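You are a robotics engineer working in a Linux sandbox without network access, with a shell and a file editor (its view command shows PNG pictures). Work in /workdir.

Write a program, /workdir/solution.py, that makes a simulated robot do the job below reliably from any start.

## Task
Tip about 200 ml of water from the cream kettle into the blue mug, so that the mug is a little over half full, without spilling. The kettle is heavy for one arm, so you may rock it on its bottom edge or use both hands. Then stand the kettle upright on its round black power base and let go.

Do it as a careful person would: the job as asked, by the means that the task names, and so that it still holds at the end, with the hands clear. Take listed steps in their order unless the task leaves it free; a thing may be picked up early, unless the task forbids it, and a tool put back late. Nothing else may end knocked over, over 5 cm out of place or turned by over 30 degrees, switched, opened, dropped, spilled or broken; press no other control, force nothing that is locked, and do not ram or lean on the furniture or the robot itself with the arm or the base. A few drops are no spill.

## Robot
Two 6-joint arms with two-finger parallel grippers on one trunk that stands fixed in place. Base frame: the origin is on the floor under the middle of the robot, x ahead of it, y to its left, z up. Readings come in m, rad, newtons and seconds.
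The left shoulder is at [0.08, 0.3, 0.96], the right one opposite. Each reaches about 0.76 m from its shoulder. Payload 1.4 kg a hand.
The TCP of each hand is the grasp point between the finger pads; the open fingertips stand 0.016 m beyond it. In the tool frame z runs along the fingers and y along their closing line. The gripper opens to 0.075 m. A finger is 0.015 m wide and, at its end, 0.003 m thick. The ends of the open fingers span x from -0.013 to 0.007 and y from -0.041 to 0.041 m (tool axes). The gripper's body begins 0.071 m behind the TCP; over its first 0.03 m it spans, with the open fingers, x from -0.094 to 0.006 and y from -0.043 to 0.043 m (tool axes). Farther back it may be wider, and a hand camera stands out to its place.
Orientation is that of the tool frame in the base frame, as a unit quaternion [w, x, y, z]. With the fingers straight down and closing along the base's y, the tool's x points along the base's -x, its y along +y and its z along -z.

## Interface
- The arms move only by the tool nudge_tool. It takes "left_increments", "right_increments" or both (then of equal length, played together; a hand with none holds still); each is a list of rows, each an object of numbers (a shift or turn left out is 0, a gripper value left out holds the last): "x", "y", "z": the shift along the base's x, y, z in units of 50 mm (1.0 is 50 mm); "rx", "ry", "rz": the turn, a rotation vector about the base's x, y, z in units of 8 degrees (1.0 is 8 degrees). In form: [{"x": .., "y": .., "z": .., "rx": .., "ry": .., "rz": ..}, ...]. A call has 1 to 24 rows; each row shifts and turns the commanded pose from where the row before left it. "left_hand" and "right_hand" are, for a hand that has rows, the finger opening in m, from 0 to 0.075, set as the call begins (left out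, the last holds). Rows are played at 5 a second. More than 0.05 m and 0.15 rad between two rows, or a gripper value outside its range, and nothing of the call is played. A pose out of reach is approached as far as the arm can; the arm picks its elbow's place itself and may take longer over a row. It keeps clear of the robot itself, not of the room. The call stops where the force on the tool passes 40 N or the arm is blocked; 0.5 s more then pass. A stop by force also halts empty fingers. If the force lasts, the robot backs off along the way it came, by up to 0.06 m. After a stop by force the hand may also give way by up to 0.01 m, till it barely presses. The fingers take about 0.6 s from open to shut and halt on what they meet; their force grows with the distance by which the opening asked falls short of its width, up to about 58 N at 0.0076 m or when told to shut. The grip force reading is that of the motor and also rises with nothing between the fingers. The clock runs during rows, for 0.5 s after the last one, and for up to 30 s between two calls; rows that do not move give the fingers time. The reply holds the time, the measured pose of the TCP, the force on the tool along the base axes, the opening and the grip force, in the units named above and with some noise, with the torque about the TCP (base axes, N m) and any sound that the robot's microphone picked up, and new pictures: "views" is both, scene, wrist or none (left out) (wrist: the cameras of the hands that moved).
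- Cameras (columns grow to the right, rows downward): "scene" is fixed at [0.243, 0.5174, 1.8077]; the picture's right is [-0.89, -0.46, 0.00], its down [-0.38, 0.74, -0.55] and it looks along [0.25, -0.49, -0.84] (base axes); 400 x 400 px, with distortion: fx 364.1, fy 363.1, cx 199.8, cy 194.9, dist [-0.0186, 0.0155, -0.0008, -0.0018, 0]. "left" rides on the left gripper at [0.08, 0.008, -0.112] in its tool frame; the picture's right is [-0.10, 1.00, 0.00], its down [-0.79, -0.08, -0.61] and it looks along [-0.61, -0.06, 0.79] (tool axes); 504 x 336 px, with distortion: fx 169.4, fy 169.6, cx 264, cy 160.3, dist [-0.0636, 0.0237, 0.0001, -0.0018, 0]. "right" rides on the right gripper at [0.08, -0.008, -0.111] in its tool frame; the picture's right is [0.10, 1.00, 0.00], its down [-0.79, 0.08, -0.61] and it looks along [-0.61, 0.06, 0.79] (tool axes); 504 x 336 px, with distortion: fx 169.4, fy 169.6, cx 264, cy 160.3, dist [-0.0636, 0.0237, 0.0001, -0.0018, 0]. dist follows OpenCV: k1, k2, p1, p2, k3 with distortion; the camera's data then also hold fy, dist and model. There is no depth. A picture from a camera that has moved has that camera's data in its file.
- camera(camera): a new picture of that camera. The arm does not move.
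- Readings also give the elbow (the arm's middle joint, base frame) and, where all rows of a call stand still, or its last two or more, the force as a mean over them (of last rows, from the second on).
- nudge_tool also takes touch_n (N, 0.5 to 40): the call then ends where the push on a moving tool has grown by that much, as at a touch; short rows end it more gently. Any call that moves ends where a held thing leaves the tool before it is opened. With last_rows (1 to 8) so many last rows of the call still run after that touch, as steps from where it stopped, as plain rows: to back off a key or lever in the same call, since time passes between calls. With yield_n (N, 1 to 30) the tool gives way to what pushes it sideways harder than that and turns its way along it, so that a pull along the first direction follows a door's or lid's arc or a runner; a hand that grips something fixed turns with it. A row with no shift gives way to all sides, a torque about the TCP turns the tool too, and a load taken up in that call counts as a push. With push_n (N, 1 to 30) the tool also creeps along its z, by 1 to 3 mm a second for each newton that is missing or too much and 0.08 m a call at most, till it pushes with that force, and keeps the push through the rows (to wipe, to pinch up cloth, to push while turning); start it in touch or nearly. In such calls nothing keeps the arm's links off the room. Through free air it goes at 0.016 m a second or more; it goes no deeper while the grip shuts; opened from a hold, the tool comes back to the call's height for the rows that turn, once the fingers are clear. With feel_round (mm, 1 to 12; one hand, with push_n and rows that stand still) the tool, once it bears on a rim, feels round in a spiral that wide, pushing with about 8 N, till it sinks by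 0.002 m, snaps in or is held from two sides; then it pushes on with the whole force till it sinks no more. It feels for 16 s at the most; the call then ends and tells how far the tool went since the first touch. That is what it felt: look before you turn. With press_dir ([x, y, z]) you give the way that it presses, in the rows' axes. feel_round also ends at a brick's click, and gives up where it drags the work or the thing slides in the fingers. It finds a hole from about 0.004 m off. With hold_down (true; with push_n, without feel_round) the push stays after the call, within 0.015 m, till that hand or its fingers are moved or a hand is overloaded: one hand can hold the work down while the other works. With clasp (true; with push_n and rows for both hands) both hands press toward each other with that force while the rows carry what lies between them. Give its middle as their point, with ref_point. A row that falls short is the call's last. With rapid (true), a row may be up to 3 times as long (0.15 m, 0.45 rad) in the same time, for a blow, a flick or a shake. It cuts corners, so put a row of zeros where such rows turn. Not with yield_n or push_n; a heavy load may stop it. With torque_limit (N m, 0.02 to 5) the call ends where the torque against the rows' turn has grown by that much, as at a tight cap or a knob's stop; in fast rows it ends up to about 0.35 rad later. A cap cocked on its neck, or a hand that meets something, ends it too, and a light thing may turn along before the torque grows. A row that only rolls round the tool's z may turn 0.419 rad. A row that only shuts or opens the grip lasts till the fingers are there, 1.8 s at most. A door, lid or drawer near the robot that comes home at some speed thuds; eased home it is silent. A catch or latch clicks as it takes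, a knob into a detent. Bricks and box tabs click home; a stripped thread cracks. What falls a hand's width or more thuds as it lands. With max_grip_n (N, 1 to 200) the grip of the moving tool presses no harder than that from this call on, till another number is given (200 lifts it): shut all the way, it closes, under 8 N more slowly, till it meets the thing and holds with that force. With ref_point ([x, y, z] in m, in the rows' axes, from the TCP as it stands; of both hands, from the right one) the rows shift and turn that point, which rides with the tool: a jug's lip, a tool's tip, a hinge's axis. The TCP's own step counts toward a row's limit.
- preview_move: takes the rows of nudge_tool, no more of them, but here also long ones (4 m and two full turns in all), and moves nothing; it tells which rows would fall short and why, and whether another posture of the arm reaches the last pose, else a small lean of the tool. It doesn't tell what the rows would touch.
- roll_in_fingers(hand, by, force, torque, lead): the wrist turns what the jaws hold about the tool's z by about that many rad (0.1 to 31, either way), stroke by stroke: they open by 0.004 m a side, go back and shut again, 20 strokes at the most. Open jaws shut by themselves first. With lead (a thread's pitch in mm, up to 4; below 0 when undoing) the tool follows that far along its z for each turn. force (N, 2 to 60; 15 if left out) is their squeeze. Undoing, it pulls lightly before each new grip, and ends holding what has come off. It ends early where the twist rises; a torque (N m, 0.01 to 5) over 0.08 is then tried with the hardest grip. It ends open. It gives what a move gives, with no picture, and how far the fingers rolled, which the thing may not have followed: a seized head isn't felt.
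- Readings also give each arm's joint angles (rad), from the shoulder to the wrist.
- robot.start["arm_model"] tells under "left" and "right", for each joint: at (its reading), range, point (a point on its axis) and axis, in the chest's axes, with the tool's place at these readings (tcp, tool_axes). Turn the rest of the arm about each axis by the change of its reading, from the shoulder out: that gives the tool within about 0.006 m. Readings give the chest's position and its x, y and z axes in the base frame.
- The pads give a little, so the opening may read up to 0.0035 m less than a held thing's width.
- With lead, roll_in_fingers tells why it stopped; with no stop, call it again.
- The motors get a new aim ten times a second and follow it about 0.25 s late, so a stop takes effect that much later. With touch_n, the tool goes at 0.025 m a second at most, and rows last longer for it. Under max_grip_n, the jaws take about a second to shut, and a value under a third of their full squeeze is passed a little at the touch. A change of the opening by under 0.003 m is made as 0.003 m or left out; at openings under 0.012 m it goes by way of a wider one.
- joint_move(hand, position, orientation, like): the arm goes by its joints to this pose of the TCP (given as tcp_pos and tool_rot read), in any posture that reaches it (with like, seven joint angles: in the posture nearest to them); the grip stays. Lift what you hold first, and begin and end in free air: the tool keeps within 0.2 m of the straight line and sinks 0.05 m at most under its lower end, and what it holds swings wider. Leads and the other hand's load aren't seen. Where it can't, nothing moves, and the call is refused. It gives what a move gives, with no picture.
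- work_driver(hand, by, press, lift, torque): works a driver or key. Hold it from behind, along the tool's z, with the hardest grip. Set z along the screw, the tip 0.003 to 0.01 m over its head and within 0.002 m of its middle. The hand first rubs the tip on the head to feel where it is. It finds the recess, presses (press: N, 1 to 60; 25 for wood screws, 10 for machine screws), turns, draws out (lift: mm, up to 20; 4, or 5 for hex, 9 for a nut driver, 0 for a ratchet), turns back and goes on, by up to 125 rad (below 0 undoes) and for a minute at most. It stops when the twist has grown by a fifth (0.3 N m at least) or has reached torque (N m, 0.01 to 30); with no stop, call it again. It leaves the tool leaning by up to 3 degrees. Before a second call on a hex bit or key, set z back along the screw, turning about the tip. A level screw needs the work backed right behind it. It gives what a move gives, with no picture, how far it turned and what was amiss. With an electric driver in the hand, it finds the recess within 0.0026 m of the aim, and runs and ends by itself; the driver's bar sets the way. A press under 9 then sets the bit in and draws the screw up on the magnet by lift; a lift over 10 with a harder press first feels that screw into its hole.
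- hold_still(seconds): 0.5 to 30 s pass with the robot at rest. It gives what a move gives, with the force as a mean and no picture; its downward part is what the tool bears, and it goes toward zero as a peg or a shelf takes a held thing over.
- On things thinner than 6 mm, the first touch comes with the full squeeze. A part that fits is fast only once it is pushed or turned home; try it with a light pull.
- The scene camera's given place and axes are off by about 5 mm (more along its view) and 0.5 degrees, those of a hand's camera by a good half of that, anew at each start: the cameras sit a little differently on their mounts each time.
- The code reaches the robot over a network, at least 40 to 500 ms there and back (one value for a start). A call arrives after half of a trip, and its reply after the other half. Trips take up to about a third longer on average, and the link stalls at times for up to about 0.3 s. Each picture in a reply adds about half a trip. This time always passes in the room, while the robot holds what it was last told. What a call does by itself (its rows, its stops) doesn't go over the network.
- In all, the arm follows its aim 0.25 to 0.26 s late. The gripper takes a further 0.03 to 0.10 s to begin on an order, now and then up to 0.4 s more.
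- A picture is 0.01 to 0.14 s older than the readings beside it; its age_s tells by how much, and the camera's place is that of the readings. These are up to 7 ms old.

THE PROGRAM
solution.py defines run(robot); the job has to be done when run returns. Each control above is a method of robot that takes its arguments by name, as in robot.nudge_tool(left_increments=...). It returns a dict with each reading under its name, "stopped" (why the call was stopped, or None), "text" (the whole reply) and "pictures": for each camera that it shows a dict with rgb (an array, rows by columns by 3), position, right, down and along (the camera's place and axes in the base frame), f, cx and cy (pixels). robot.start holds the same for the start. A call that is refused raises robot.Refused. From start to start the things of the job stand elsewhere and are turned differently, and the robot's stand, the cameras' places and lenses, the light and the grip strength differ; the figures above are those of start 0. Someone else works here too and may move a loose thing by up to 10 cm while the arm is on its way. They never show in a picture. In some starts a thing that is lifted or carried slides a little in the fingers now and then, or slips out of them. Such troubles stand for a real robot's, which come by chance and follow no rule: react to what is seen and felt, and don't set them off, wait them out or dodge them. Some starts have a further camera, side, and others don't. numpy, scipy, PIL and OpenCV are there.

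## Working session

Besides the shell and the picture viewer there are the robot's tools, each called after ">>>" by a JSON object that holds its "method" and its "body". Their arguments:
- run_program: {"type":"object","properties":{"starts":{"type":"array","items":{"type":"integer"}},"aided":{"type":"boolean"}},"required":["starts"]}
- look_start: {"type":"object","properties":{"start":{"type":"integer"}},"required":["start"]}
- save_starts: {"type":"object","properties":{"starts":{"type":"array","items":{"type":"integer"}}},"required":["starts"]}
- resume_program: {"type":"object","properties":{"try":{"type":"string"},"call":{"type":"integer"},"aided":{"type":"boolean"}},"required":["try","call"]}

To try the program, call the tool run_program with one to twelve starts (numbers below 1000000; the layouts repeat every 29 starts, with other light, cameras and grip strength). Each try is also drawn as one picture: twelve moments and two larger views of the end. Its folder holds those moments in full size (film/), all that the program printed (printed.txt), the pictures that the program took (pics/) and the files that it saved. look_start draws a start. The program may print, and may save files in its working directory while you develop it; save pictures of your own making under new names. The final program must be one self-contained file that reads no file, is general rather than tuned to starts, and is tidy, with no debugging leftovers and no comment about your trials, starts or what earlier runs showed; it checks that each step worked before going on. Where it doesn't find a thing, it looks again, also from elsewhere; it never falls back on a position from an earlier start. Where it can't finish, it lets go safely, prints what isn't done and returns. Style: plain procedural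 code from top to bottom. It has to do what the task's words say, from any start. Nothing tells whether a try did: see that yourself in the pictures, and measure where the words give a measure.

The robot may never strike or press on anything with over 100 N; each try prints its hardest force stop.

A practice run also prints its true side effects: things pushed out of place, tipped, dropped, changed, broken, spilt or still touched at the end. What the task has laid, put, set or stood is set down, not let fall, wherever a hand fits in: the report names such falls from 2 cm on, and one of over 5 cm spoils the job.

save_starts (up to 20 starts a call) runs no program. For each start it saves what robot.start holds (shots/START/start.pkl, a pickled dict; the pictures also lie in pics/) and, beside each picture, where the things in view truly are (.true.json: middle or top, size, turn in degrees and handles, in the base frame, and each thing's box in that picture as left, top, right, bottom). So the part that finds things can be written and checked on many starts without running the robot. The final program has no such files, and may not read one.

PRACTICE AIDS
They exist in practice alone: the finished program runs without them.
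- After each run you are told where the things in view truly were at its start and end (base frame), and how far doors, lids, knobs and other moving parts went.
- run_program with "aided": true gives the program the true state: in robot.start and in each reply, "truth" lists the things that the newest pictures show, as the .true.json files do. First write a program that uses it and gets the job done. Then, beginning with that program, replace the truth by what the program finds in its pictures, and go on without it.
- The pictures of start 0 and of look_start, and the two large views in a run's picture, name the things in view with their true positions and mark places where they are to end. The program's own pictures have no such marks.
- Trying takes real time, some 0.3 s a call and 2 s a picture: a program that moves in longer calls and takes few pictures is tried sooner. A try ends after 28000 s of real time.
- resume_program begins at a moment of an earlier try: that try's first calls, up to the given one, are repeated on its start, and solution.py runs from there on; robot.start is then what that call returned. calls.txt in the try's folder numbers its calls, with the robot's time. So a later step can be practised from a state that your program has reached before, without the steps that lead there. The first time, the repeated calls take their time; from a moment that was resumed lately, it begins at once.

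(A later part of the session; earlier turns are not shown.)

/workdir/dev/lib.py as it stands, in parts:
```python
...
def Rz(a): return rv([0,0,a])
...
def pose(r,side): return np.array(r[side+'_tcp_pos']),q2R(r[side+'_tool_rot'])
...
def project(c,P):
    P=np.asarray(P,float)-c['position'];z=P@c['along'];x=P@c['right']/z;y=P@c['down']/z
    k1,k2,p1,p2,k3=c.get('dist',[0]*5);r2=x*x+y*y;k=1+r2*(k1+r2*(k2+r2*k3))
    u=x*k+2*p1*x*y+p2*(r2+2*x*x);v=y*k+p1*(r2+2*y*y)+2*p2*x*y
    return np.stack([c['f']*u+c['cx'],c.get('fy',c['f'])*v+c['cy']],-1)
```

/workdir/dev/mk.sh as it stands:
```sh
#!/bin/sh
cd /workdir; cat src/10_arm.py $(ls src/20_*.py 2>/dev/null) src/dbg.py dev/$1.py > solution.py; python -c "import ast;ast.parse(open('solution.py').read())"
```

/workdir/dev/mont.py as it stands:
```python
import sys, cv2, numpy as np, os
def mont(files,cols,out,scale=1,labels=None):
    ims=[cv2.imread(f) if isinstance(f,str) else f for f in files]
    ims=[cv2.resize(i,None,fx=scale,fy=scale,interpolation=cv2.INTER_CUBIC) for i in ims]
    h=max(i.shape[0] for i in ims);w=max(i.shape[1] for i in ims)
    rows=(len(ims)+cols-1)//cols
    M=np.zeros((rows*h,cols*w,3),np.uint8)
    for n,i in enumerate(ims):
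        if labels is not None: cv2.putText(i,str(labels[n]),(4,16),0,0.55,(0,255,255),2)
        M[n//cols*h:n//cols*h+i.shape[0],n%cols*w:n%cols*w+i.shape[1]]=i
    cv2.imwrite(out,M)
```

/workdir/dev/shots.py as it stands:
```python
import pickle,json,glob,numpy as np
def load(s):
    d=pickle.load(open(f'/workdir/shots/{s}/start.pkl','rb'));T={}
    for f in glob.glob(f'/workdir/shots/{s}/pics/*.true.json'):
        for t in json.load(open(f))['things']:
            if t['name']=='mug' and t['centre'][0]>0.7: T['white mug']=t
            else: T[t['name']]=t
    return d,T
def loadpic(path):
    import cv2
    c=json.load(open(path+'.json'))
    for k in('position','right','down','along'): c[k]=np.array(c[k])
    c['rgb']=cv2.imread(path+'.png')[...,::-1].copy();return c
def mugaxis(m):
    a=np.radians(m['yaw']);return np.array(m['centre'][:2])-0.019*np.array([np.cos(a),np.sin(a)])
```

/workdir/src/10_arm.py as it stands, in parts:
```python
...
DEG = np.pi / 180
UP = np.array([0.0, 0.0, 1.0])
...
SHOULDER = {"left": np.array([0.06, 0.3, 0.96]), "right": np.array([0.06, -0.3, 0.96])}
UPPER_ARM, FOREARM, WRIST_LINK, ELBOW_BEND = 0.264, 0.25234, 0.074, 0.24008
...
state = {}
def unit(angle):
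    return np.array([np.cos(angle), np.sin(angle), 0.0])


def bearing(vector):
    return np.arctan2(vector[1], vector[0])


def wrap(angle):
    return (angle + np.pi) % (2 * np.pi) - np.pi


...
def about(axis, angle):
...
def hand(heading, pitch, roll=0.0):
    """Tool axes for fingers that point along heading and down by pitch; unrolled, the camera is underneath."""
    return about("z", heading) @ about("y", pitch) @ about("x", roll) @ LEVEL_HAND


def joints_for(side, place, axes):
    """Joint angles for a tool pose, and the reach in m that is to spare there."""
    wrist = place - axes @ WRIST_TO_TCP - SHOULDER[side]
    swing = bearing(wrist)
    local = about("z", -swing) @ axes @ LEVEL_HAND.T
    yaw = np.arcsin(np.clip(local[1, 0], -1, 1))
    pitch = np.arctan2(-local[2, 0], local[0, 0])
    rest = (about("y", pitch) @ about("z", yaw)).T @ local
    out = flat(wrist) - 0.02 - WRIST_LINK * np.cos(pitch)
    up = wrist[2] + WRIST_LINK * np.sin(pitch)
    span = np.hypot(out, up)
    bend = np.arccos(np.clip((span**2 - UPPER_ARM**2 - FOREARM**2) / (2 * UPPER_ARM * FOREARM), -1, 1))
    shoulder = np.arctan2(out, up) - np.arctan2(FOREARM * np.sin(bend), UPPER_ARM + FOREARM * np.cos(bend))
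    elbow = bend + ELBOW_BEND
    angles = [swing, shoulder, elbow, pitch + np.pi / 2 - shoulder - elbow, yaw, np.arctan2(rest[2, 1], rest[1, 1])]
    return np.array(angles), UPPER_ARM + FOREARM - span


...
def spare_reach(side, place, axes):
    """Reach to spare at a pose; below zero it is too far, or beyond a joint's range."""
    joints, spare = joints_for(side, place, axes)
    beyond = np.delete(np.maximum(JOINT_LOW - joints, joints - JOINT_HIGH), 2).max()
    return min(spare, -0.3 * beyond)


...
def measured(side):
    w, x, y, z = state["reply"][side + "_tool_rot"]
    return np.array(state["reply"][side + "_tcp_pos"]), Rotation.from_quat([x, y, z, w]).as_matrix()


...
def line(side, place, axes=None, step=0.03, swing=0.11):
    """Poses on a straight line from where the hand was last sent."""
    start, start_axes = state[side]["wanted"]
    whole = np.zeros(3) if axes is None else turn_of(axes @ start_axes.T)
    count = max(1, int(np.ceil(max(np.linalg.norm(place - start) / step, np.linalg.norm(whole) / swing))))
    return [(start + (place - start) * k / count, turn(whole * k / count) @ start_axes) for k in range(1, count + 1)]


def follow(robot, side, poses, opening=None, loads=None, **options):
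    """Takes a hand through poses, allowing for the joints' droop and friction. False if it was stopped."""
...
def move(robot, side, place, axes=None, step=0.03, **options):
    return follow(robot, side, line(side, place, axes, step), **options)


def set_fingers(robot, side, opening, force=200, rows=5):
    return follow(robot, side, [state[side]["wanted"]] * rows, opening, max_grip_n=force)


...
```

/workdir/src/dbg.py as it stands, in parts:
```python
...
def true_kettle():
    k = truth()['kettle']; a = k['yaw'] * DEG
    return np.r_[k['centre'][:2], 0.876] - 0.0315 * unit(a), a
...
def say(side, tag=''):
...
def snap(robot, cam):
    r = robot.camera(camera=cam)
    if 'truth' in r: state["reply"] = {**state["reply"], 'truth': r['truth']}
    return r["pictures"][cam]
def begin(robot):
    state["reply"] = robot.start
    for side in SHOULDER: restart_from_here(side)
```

View /workdir/view/k.png

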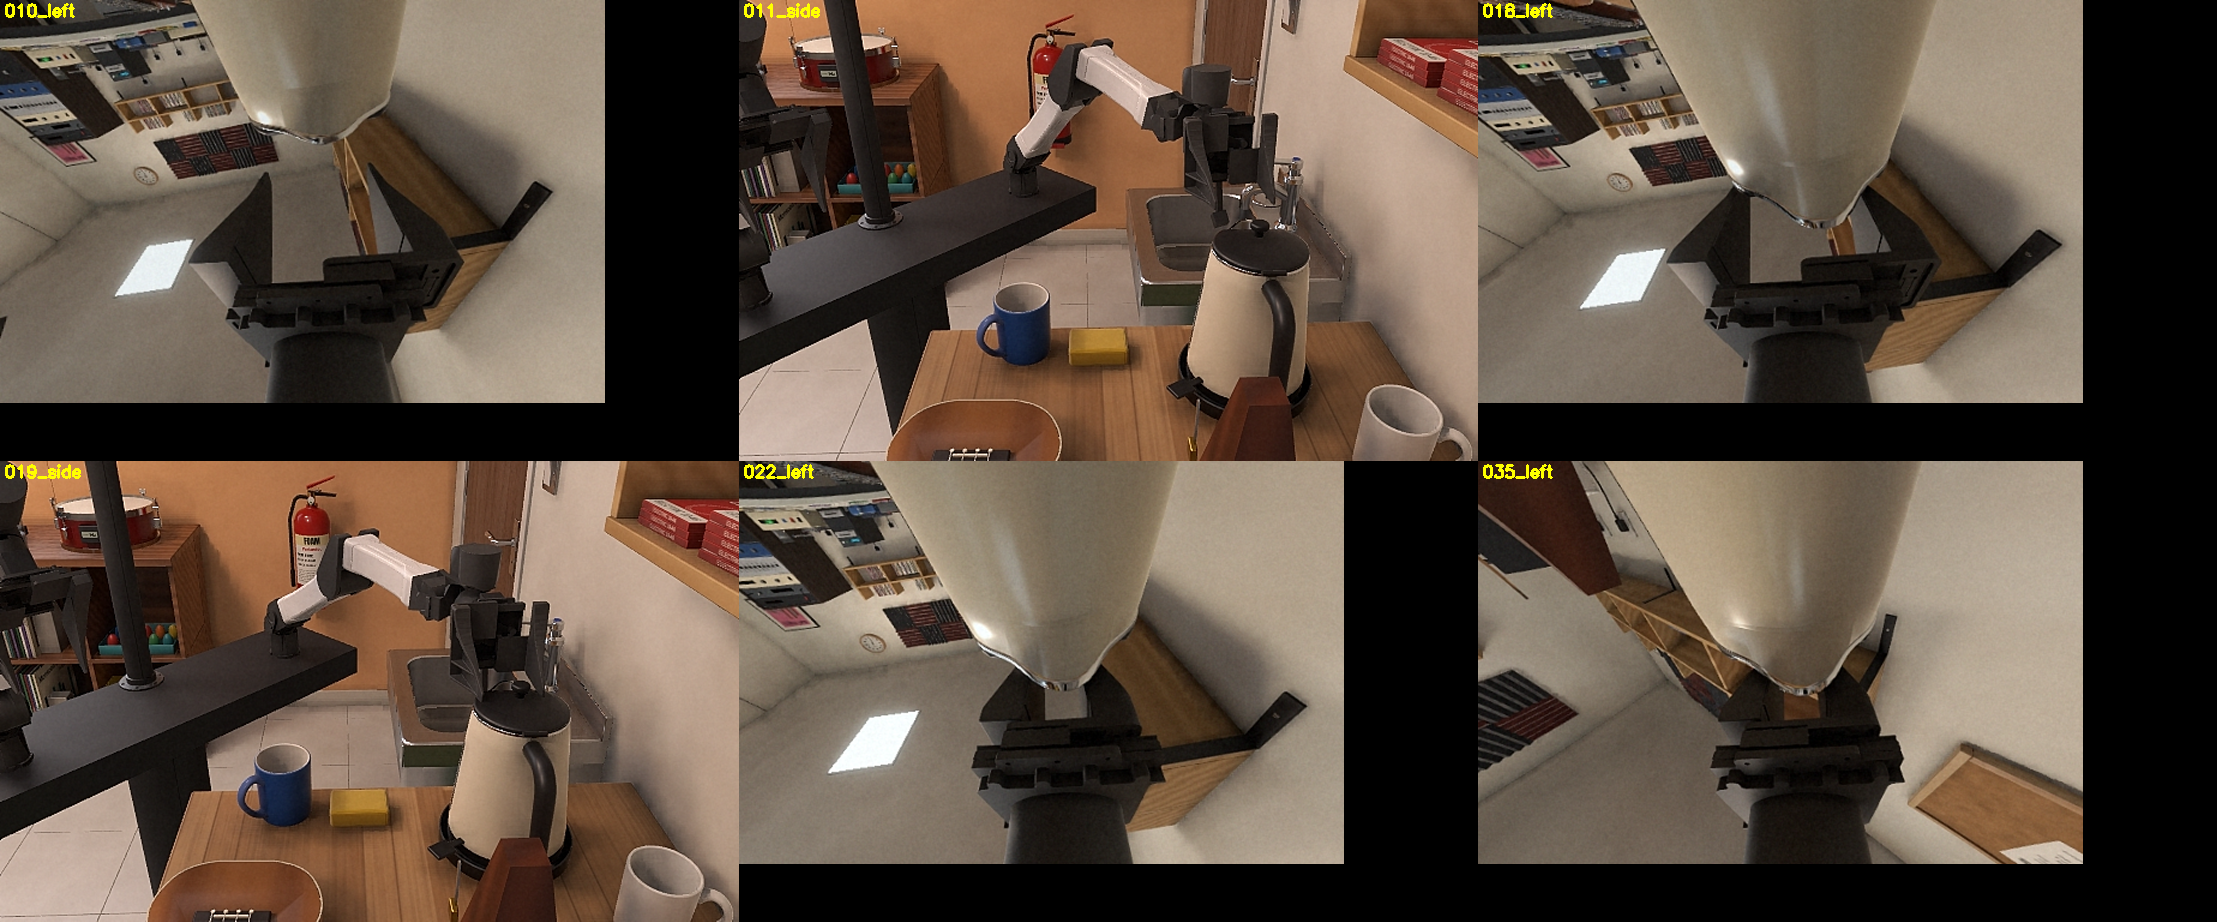

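```bash
cd /workdir; python - <<'E'
s=open('src/10_arm.py').read()
old=s[s.index('    span = np.hypot(out, up)\n'):s.index('    shoulder = np.arctan2(out, up)')]
s=s.replace(old,'''    span = np.hypot(out, up)
    reached = min(span, UPPER_ARM + FOREARM - 0.0012)
    bend = np.arccos(max((reached**2 - UPPER_ARM**2 - FOREARM**2) / (2 * UPPER_ARM * FOREARM), -1))
''')
open('src/10_arm.py','w').write(s)
E
cat > dev/e10.py <<'E'


def knob_of(c, a):
    k = c - 0.013 * unit(a); k[2] = 1.088
    return k

def knob_pose(side, knob, off):
    h = bearing(knob - SHOULDER[side]) + off
    for p in np.arange(5, -8.5, -1) * DEG:
        R = hand(h, p); place = knob - 0.002 * R[:, 2]
        if spare_reach(side, place, R) > 0.006: break
    return place, R

def span(side, knob):
    for off in np.arange(32, -1, -2) * DEG:
        if spare_reach(side, *knob_pose(side, knob, off)) > 0.003: break
    return off

def relax(robot, side):
    p, R = measured(side); w = state[side]['wanted']
    follow(robot, side, [(np.r_[p[:2], w[0][2]], w[1])] * 2)

def drag(robot, side, d):
    p, R = state[side]['wanted']; u = d / np.linalg.norm(d); n = int(np.linalg.norm(d) / 0.004) + 1
    for i in range(0, n, 6):
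        K = range(i + 1, min(i + 6, n) + 1)
        follow(robot, side, [(p + d * k / n, R) for k in K], loads=[np.r_[min(k, 4) * 1.2 * u - 1.5 * UP, 0, 0, 0] for k in K]); say(side, 'drag')
    follow(robot, side, [state[side]['wanted']] * 2)

def run(robot):
    begin(robot); snap(robot, 'scene')
    c0, a0 = true_kettle(); b = a0 + np.pi / 2; B = about('z', b); A = b > 0.3
    for side in SHOULDER:
        p = measured(side)[0]
        move(robot, side, np.r_[p[:2], max(p[2], 0.98)])
        move(robot, side, np.r_[0.36, SHOULDER[side][1], 1.12], hand(0, 50 * DEG))
    side = 'left'
    knob = knob_of(c0, a0); p, R = knob_pose(side, knob, 0)
    move(robot, side, p - 0.09 * R[:, 2] + 0.035 * UP, R, opening=0.06)
    move(robot, side, p + 0.025 * UP, step=0.015); move(robot, side, p - 0.008 * UP, step=0.008); say(side, 'down')
    set_fingers(robot, side, 0.0); say(side, 'grip'); relax(robot, side)
    goal = c0 + B @ ([-0.02, 0.03, 0] if A else [-0.052, 0.038, 0]); d = goal - c0
    drag(robot, side, d * (1 + 0.0075 / np.linalg.norm(d)))
    want = b + (20 if A else 52) * DEG
    for stroke in range(5):
        c, a = true_kettle(); left = wrap(want - a)
        if left < 3 * DEG: break
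        knob = knob_of(c, a); half = min(span(side, knob), left / 2)
        set_fingers(robot, side, 0.04, rows=2)
        p, R = knob_pose(side, knob, -half); p = p - 0.004 * UP
        follow(robot, side, line(side, p, R))
        set_fingers(robot, side, 0.0, rows=4); relax(robot, side); say(side, 'grip')
        p, R = state[side]['wanted']; c = p + 0.013 * unit(a) + 0.002 * R[:, 2]
        n = int(2 * half / (3 * DEG)) + 1
        Q = [about('z', 2 * half * k / n) for k in range(1, n + 1)]
        follow(robot, side, [(c + q @ (p - c), q @ R) for q in Q] + [(c + Q[-1] @ (p - c), Q[-1] @ R)], loads=[np.r_[0, 0, 0, 0, 0, 0.3]] * n + [np.zeros(6)]); say(side, f't{2*half/DEG:.0f}')
    print(state['reply']['left_gripper_force'])
    set_fingers(robot, side, 0.06, rows=3)
    p, R = state[side]['wanted']; move(robot, side, p + 0.035 * UP - 0.02 * R[:, 2], step=0.015); move(robot, side, p + 0.04 * UP - 0.12 * R[:, 2]); say(side, 'end')
E
sh dev/mk.sh e10
```

```text
(no output)
```

>>> {"method": "run_program", "body": {"starts": [4,6], "aided": true}}

```text
start 4: the program ran to its end; ended at 87 s after 41 calls; force stops 0; side effects: none; picture: runs/018_start4/film.png
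truly, at the start (base frame, m): kettle middle [0.794, 0.068, 0.974], turned -45.0 degrees; mug middle [0.499, -0.091, 0.907], turned -96.0 degrees; kettle base middle [0.772, 0.091, 0.871], turned -45.0 degrees; ukulele middle [0.779, -0.41, 0.894], turned -137.0 degrees; cleaning sponge middle [0.587, -0.007, 0.875]; plug middle [0.511, 0.61, 0.886], turned -45.0 degrees; tap head middle [0.585, 0.514, 1.009], turned to 0.0 degrees (shut 0.0, open 85.0); ukulele a string middle [0.757, -0.412, 0.929], slid to -0.0 (shut 0.0, open 0.003); ukulele e string middle [0.765, -0.404, 0.929], slid to -0.0 (shut 0.0, open 0.003); ukulele g string middle [0.782, -0.389, 0.929], slid to -0.0 (shut 0.0, open 0.003); picks drawer middle [0.748, -0.242, 0.66], slid to 0.0 (shut 0.0, open 0.35); bench tuner middle [0.82, -0.24, 0.87], turned -45.0 degrees; kettle switch middle [0.743, -0.017, 0.898], turned to 0.0 degrees (shut 0.0, open 14.0)
truly, at the end (base frame, m): kettle middle [0.818, 0.09, 0.974], turned 2.0 degrees; mug middle [0.499, -0.091, 0.907], turned -96.0 degrees; kettle base middle [0.786, 0.092, 0.871], turned -55.0 degrees; kettle lid middle [0.79, 0.09, 1.075], turned to -0.0 degrees (shut 0.0, open 82.0); cleaning sponge middle [0.587, -0.007, 0.875]; kettle switch middle [0.845, -0.006, 0.898], turned to 0.0 degrees (shut 0.0, open 14.0); metronome rod middle [0.863, -0.169, 0.99], turned to -0.0 degrees (shut -30.0, open 30.0); string packet middle [0.916, 0.166, 1.304], turned -45.0 degrees; string packet middle [0.916, 0.166, 1.312], turned -46.0 degrees; metronome run knob middle [0.829, -0.161, 0.896], turned to 0.0 degrees (shut 0.0, open 90.0); string packet middle [0.916, 0.166, 1.32], turned -47.0 degrees; metronome middle [0.889, -0.143, 0.965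], turned -45.0 degrees; mug middle [0.997, 0.078, 0.907], turned 15.0 degrees; ukulele middle [0.779, -0.41, 0.894], turned -137.0 degrees; metronome tempo knob middle [0.871, -0.204, 0.896], turned to 135.0 degrees (shut 0.0, open 270.0); string packet middle [1.008, 0.074, 1.304], turned -43.0 degrees
truly, parts that move: tap head turns from 0 (shut) to 85 (open) degrees: 0 at the start, 0 to 0 on the way, 0 at the end; ukulele a string slides from 0 (shut) to 3 (open) mm: -0 at the start, -0 to -0 on the way, -0 at the end; ukulele e string slides from 0 (shut) to 3 (open) mm: -0 at the start, -0 to -0 on the way, -0 at the end; ukulele g string slides from 0 (shut) to 3 (open) mm: -0 at the start, -0 to -0 on the way, -0 at the end; picks drawer slides from 0 (shut) to 350 (open) mm: 0 at the start, 0 to 0 on the way, 0 at the end; kettle switch turns from 0 (shut) to 14 (open) degrees: 0 at the start, 0 to 0 on the way, 0 at the end; kettle lid turns from 0 (shut) to 82 (open) degrees: -0 at the start, -0 to 17.4 on the way, -0 at the end; metronome rod turns from -30 (shut) to 30 (open) degrees: -0 at the start, -0 to -0 on the way, -0 at the end
down   16 l p=[0.757 0.097 1.103] ypr=[-16 1 0] e=[-4 -3 23] r=[-1 -3 -0] w=60.1 K[0.772 0.090] y-45 t0 B[0.772 0.091] y-45 M[0.501 -0.072] y-96 z0.86 t0
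grip   18 l p=[0.758 0.102 1.096] ypr=[-16 3 0] e=[-2 2 16] r=[-0 -1 0] w=21.1 K[0.772 0.090] y-45 t0 B[0.772 0.090] y-45 M[0.501 -0.072] y-96 z0.86 t0
drag   21 l p=[0.740 0.106 1.096] ypr=[-16 -0 0] e=[5 -0 16] r=[-1 -4 0] w=20.8 K[0.761 0.093] y-44 t3 B[0.772 0.090] y-45 M[0.501 -0.072] y-96 z0.86 t0
drag   23 l p=[0.720 0.111 1.099] ypr=[-16 -0 0] e=[4 1 19] r=[-1 -4 0] w=20.7 K[0.752 0.095] y-44 t8 B[0.772 0.090] y-45 M[0.501 -0.072] y-96 z0.86 t0
grip   30 l p=[0.742 0.107 1.085] ypr=[-48 -1 0] e=[0 0 1] r=[0 -0 -0] w=0.0 K[0.775 0.087] y-45 t0 B[0.772 0.090] y-45 M[0.501 -0.072] y-96 z0.86 t0
t64    36 l p=[0.739 0.091 1.078] ypr=[16 -1 0] e=[1 0 -6] r=[0 0 0] w=0.0 K[0.775 0.087] y-45 t0 B[0.772 0.090] y-45 M[0.501 -0.072] y-96 z0.86 t0
grip   44 l p=[0.773 0.103 1.069] ypr=[-44 -8 0] e=[5 1 -15] r=[0 0 -0] w=0.0 K[0.775 0.087] y-45 t0 B[0.772 0.090] y-45 M[0.501 -0.072] y-96 z0.86 t0
t56    49 l p=[0.766 0.089 1.059] ypr=[13 -6 2] e=[2 -0 -25] r=[1 2 1] w=0.0 K[0.776 0.087] y-45 t0 B[0.772 0.090] y-45 M[0.501 -0.072] y-96 z0.86 t0
grip   56 l p=[0.770 0.106 1.083] ypr=[-42 -8 0] e=[1 2 -1] r=[0 -0 0] w=0.0 K[0.791 0.087] y-57 t0 B[0.787 0.091] y-56 M[0.501 -0.072] y-96 z0.86 t0
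t52    61 l p=[0.765 0.093 1.088] ypr=[10 -8 -0] e=[1 1 4] r=[0 -0 1] w=0.0 K[0.791 0.087] y-57 t0 B[0.787 0.091] y-56 M[0.501 -0.072] y-96 z0.86 t0
grip   68 l p=[0.790 0.111 1.067] ypr=[-31 -6 -0] e=[4 2 -17] r=[1 2 0] w=22.6 K[0.792 0.092] y-63 t0 B[0.787 0.091] y-56 M[0.501 -0.072] y-96 z0.86 t0
t32    72 l p=[0.782 0.098 1.088] ypr=[-1 -9 2] e=[1 -4 5] r=[2 -1 -1] w=22.7 K[0.792 0.089] y-33 t0 B[0.787 0.091] y-56 M[0.501 -0.072] y-96 z0.86 t0
grip   78 l p=[0.786 0.102 1.069] ypr=[-33 -6 -1] e=[3 2 -15] r=[0 2 0] w=22.0 K[0.789 0.089] y-32 t0 B[0.787 0.091] y-56 M[0.501 -0.072] y-96 z0.86 t0 lid0.8
t36    81 l p=[0.783 0.087 1.056] ypr=[2 -5 2] e=[2 -5 -28] r=[2 3 -0] w=21.7 K[0.790 0.089] y2 t0 B[0.786 0.092] y-55 M[0.501 -0.072] y-96 z0.86 t0 lid1.0
51.0
end    86 l p=[0.662 0.087 1.099] ypr=[2 -8 0] e=[0 -0 -9] r=[0 0 0] w=59.7 K[0.787 0.089] y2 t0 B[0.786 0.092] y-55 M[0.501 -0.072] y-96 z0.86 t0

start 6: the program ran to its end; ended at 60 s after 32 calls; force stops 0; side effects: kettle base was pushed out of place; picture: runs/018_start6/film.png
truly, at the start (base frame, m): kettle middle [0.76, 0.087, 0.974], turned -90.0 degrees; mug middle [0.382, 0.188, 0.907], turned 48.0 degrees; kettle base middle [0.76, 0.118, 0.871], turned -90.0 degrees; ukulele a string middle [0.394, -0.227, 0.929], slid to -0.0 (shut 0.0, open 0.003); ukulele e string middle [0.405, -0.227, 0.929], slid to -0.0 (shut 0.0, open 0.003); ukulele c string middle [0.417, -0.228, 0.929], slid to -0.0 (shut 0.0, open 0.003); ukulele a peg middle [0.362, -0.427, 0.898], turned to 0.0 degrees (shut -180.0, open 180.0); ukulele g string middle [0.428, -0.228, 0.929], slid to -0.0 (shut 0.0, open 0.003); ukulele e peg middle [0.36, -0.463, 0.898], turned to 0.0 degrees (shut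 -180.0, open 180.0); ukulele g peg middle [0.446, -0.43, 0.898], turned to -0.0 degrees (shut -180.0, open 180.0); cleaning sponge middle [0.56, 0.18, 0.875]; ukulele middle [0.41, -0.241, 0.894], turned 178.0 degrees; ukulele c peg middle [0.445, -0.466, 0.898], turned to -0.0 degrees (shut -180.0, open 180.0); foam windscreen middle [0.54, -0.43, 0.889]; bench tuner middle [0.56, -0.15, 0.87], turned -90.0 degrees; hand microphone middle [0.39, -0.629, 0.884], turned 95.0 degrees
truly, at the end (base frame, m): kettle middle [0.731, 0.184, 0.974], turned 51.0 degrees; mug middle [0.382, 0.188, 0.907], turned 48.0 degrees; kettle base middle [0.713, 0.155, 0.871], turned -84.0 degrees; kettle lid middle [0.713, 0.163, 1.075], turned to -0.0 degrees (shut 0.0, open 82.0); ukulele a string middle [0.394, -0.227, 0.929], slid to -0.0 (shut 0.0, open 0.003); ukulele e string middle [0.405, -0.227, 0.929], slid to -0.0 (shut 0.0, open 0.003); ukulele c string middle [0.417, -0.228, 0.929], slid to -0.0 (shut 0.0, open 0.003); ukulele g string middle [0.428, -0.228, 0.929], slid to -0.0 (shut 0.0, open 0.003); cleaning sponge middle [0.56, 0.18, 0.875]; ukulele a peg middle [0.362, -0.427, 0.898], turned to 0.0 degrees (shut -180.0, open 180.0); ukulele g peg middle [0.446, -0.43, 0.898], turned to -0.0 degrees (shut -180.0, open 180.0); ukulele e peg middle [0.36, -0.463, 0.898], turned to 0.0 degrees (shut -180.0, open 180.0); ukulele c peg middle [0.445, -0.466, 0.898], turned to -0.0 degrees (shut -180.0, open 180.0); ukulele middle [0.41, -0.241, 0.894], turned 178.0 degrees; kettle switch middle [0.821, 0.142, 0.898], turned to 0.0 degrees (shut 0.0, open 14.0); metronome rod middle [0.641, -0.13, 0.99], turned to -0.0 degrees (shut -30.0, open 30.0)
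truly, parts that move: ukulele a string slides from 0 (shut) to 3 (open) mm: -0 at the start, -0 to -0 on the way, -0 at the end; ukulele e string slides from 0 (shut) to 3 (open) mm: -0 at the start, -0 to -0 on the way, -0 at the end; ukulele c string slides from 0 (shut) to 3 (open) mm: -0 at the start, -0 to -0 on the way, -0 at the end; ukulele a peg turns from -180 (shut) to 180 (open) degrees: 0 at the start, 0 to 0 on the way, 0 at the end; ukulele g string slides from 0 (shut) to 3 (open) mm: -0 at the start, -0 to -0 on the way, -0 at the end; ukulele e peg turns from -180 (shut) to 180 (open) degrees: 0 at the start, 0 to 0 on the way, 0 at the end; ukulele g peg turns from -180 (shut) to 180 (open) degrees: -0 at the start, -0 to -0 on the way, -0 at the end; ukulele c peg turns from -180 (shut) to 180 (open) degrees: -0 at the start, -0 to -0 on the way, -0 at the end
down   14 l p=[0.761 0.132 1.103] ypr=[-14 1 0] e=[3 -0 23] r=[-1 -4 -0] w=60.0 K[0.760 0.118] y-90 t0 B[0.760 0.118] y-90 M[0.369 0.174] y48 z0.86 t0
grip   16 l p=[0.761 0.131 1.104] ypr=[-14 0 -0] e=[3 -1 24] r=[-1 -4 -0] w=21.6 K[0.760 0.118] y-90 t0 B[0.760 0.118] y-90 M[0.369 0.174] y48 z0.86 t0 lid0.6
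drag   19 l p=[0.748 0.141 1.106] ypr=[-13 -1 -0] e=[7 -4 26] r=[-2 -6 0] w=21.6 K[0.751 0.121] y-90 t2 B[0.759 0.119] y-90 M[0.369 0.174] y48 z0.86 t0
drag   21 l p=[0.727 0.156 1.104] ypr=[-13 -0 -0] e=[5 -2 24] r=[-1 -5 1] w=21.6 K[0.729 0.139] y-90 t1 B[0.737 0.136] y-89 M[0.369 0.174] y48 z0.86 t0
drag   23 l p=[0.708 0.171 1.104] ypr=[-13 0 -0] e=[5 -2 24] r=[-1 -5 0] w=21.6 K[0.710 0.152] y-90 t1 B[0.717 0.151] y-88 M[0.369 0.174] y48 z0.86 t0
grip   30 l p=[0.711 0.167 1.101] ypr=[-44 3 2] e=[1 -0 17] r=[0 -3 -0] w=21.6 K[0.714 0.152] y-91 t0 B[0.717 0.151] y-88 M[0.369 0.174] y48 z0.86 t0
t64    35 l p=[0.702 0.163 1.100] ypr=[21 3 -1] e=[4 6 16] r=[-0 -2 1] w=21.6 K[0.710 0.156] y-26 t0 B[0.715 0.153] y-86 M[0.369 0.174] y48 z0.86 t0
grip   42 l p=[0.700 0.161 1.100] ypr=[-44 3 2] e=[0 -0 16] r=[-0 -3 -0] w=21.6 K[0.712 0.156] y-27 t0 B[0.715 0.153] y-86 M[0.369 0.174] y48 z0.86 t0
t64    47 l p=[0.705 0.154 1.099] ypr=[20 3 -1] e=[5 8 15] r=[-0 -2 0] w=21.6 K[0.709 0.159] y38 t0 B[0.713 0.155] y-84 M[0.369 0.174] y48 z0.86 t0
grip   53 l p=[0.702 0.153 1.101] ypr=[-20 3 1] e=[1 0 17] r=[0 -2 0] w=21.6 K[0.710 0.159] y38 t0 B[0.713 0.155] y-84 M[0.369 0.174] y48 z0.86 t0 lid0.7
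t14    55 l p=[0.705 0.150 1.101] ypr=[-6 2 0] e=[3 0 17] r=[0 -3 -0] w=21.6 K[0.711 0.160] y51 t0 B[0.713 0.155] y-84 M[0.369 0.174] y48 z0.86 t0 lid0.6
59.2
end    60 l p=[0.586 0.162 1.134] ypr=[-6 5 0] e=[2 -0 -1] r=[0 0 -0] w=59.6 K[0.711 0.160] y51 t0 B[0.713 0.155] y-84 M[0.369 0.174] y48 z0.86 t0
```

```bash
cd /workdir; python - <<'E'
import cv2,sys
sys.path.insert(0,'dev')
from mont import mont
def crop(f,x0,y0,x1,y1,s,rot=None):
    i=cv2.imread(f)[y0:y1,x0:x1];i=cv2.resize(i,None,fx=s,fy=s,interpolation=cv2.INTER_CUBIC)
    return i if rot is None else cv2.rotate(i,rot)
P='runs/012_start4/pics/'
ims=[crop(P+'006_left.png',70,30,260,180,4,cv2.ROTATE_90_COUNTERCLOCKWISE),crop(P+'015_right.png',190,15,340,190,4.3,cv2.ROTATE_180),crop(P+'017_right.png',160,0,310,150,4,cv2.ROTATE_180),
crop('runs/017_start4/pics/011_side.png',350,130,500,360,3.3),crop('shots/23/pics/000_side.png',150,170,270,310,5),crop('runs/017_start4/pics/019_side.png',340,60,490,260,3.8)]
mont(ims,3,'view/k.png')
E
cat runs/017_start4/pics/011_side.json | head -c 600
```

```text
{"position": [1.0845, -0.5289, 1.4525], "right": [0.7336, 0.6795, 0.0], "down": [0.3181, -0.3434, -0.8837], "along": [-0.6005, 0.6483, -0.468], "f": 518.7, "cx": 308.0, "cy": 192.0, "age_s": 0.085}
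```

View /workdir/view/k.png

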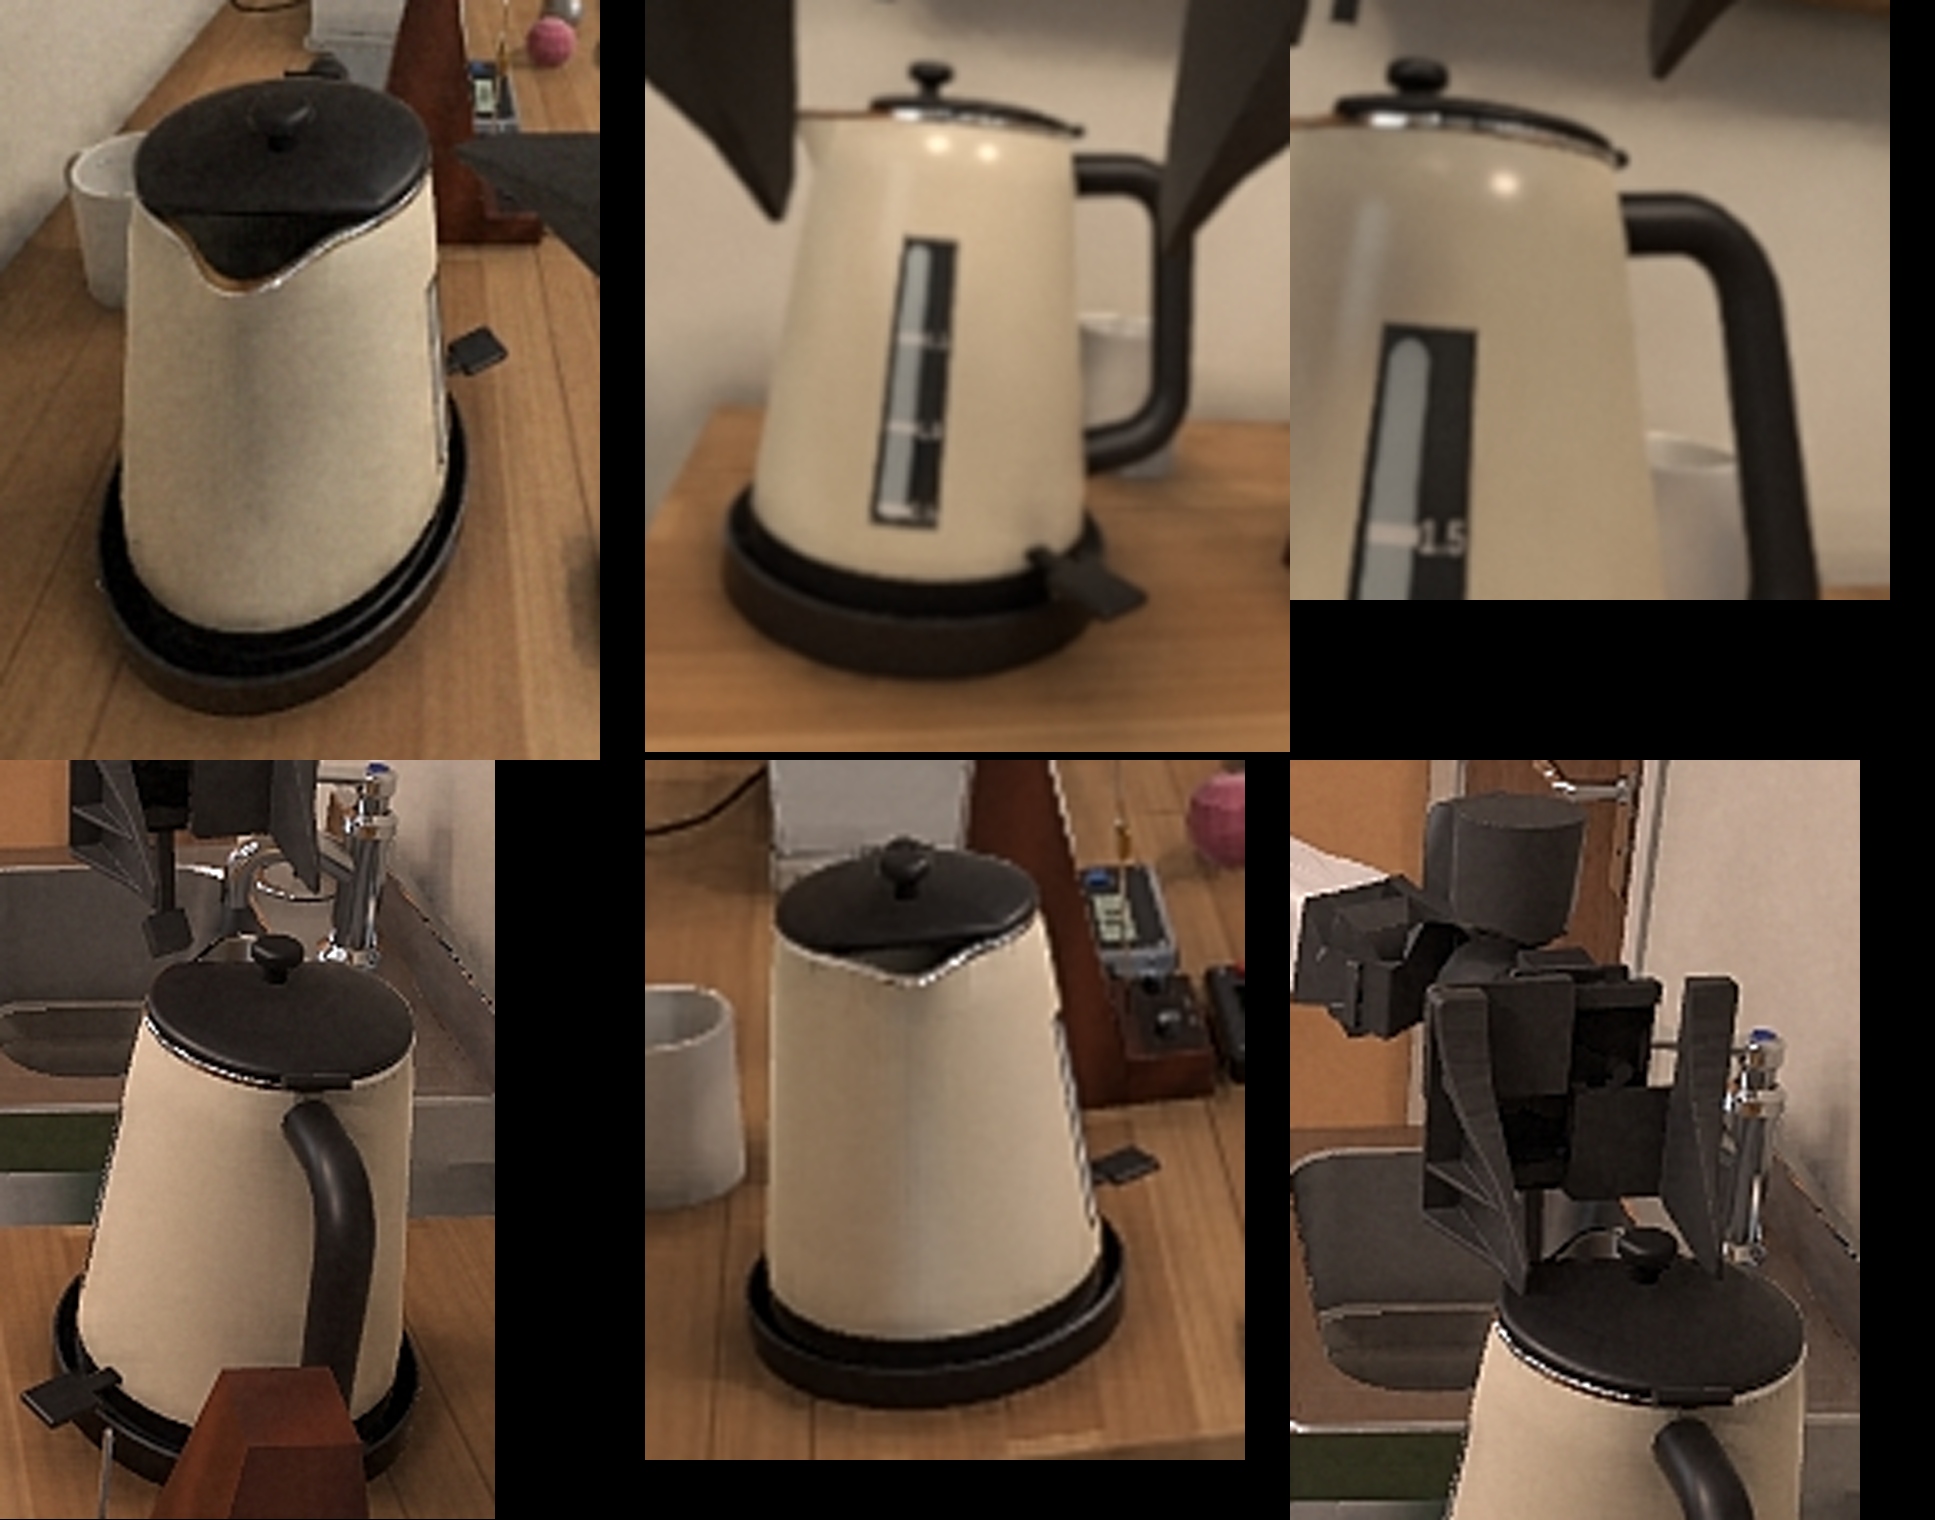

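```bash
cd /workdir; cat > dev/ov.py <<'E'
import sys; sys.path.insert(0,'/workdir/dev')
from lib import *
from shots import *
from mont import mont
def circ(r,z,cx=0,a0=0,a1=360): a=np.linspace(a0,a1,90)*D;return np.c_[cx+r*np.cos(a),r*np.sin(a),z+0*a]
def model():
    C=[circ(0.0895,-0.016),circ(0.0895,0.007),circ(0.078,0.012),circ(0.062,0.196),circ(0.012,0.222,0.013)]
    C.append(np.array([[-0.06,0,0.178],[-0.105,0,0.178],[-0.12,0,0.165],[-0.129,0,0.07],[-0.11,0,0.045],[-0.07,0,0.04]]))
    C.append(np.array([[0.054,0.031,0.196],[0.078,0,0.196],[0.054,-0.031,0.196]]))
    return C
def draw(c,curves,s=4,pts=None,box=None):
    im=cv2.resize(c['rgb'][...,::-1],None,fx=s,fy=s,interpolation=cv2.INTER_CUBIC);U=[]
    for P in curves:
        u=(project(c,P)+0.5)*s-0.5;U.append(u);cv2.polylines(im,[np.round(u*16).astype(np.int32)],False,(0,255,0),1,cv2.LINE_AA,4)
    if pts is not None:
        u=(project(c,pts)+0.5)*s-0.5;U.append(u)
        for x in u: cv2.circle(im,tuple(np.round(x).astype(int)),3,(0,0,255),-1)
    U=np.vstack(U);a=np.maximum(U.min(0)-25,0).astype(int);b=(U.max(0)+25).astype(int)
    return im[a[1]:b[1],a[0]:b[0]]
if __name__=='__main__':
    L=pickle.load(open('runs/017_start4/log.pkl','rb'));ims=[]
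    K=[P@Rz(135*D).T+[0.772,0.091,0.876] for P in model()]
    for f,i in(('011_side',0),('019_side',1)):
        p,R=pose(L[i][-1],'left');pts=p+np.array([[0,0.0375,0.016],[0,-0.0375,0.016],[0.08,0.008,-0.112]])@R.T
        ims.append(draw(loadpic('runs/017_start4/pics/'+f),K,4,pts))
    ims.append(draw(loadpic('runs/012_start4/pics/006_left'),K,4))
    mont(ims,3,'view/k.png')
E
python dev/ov.py
```

```text
(no output)
```

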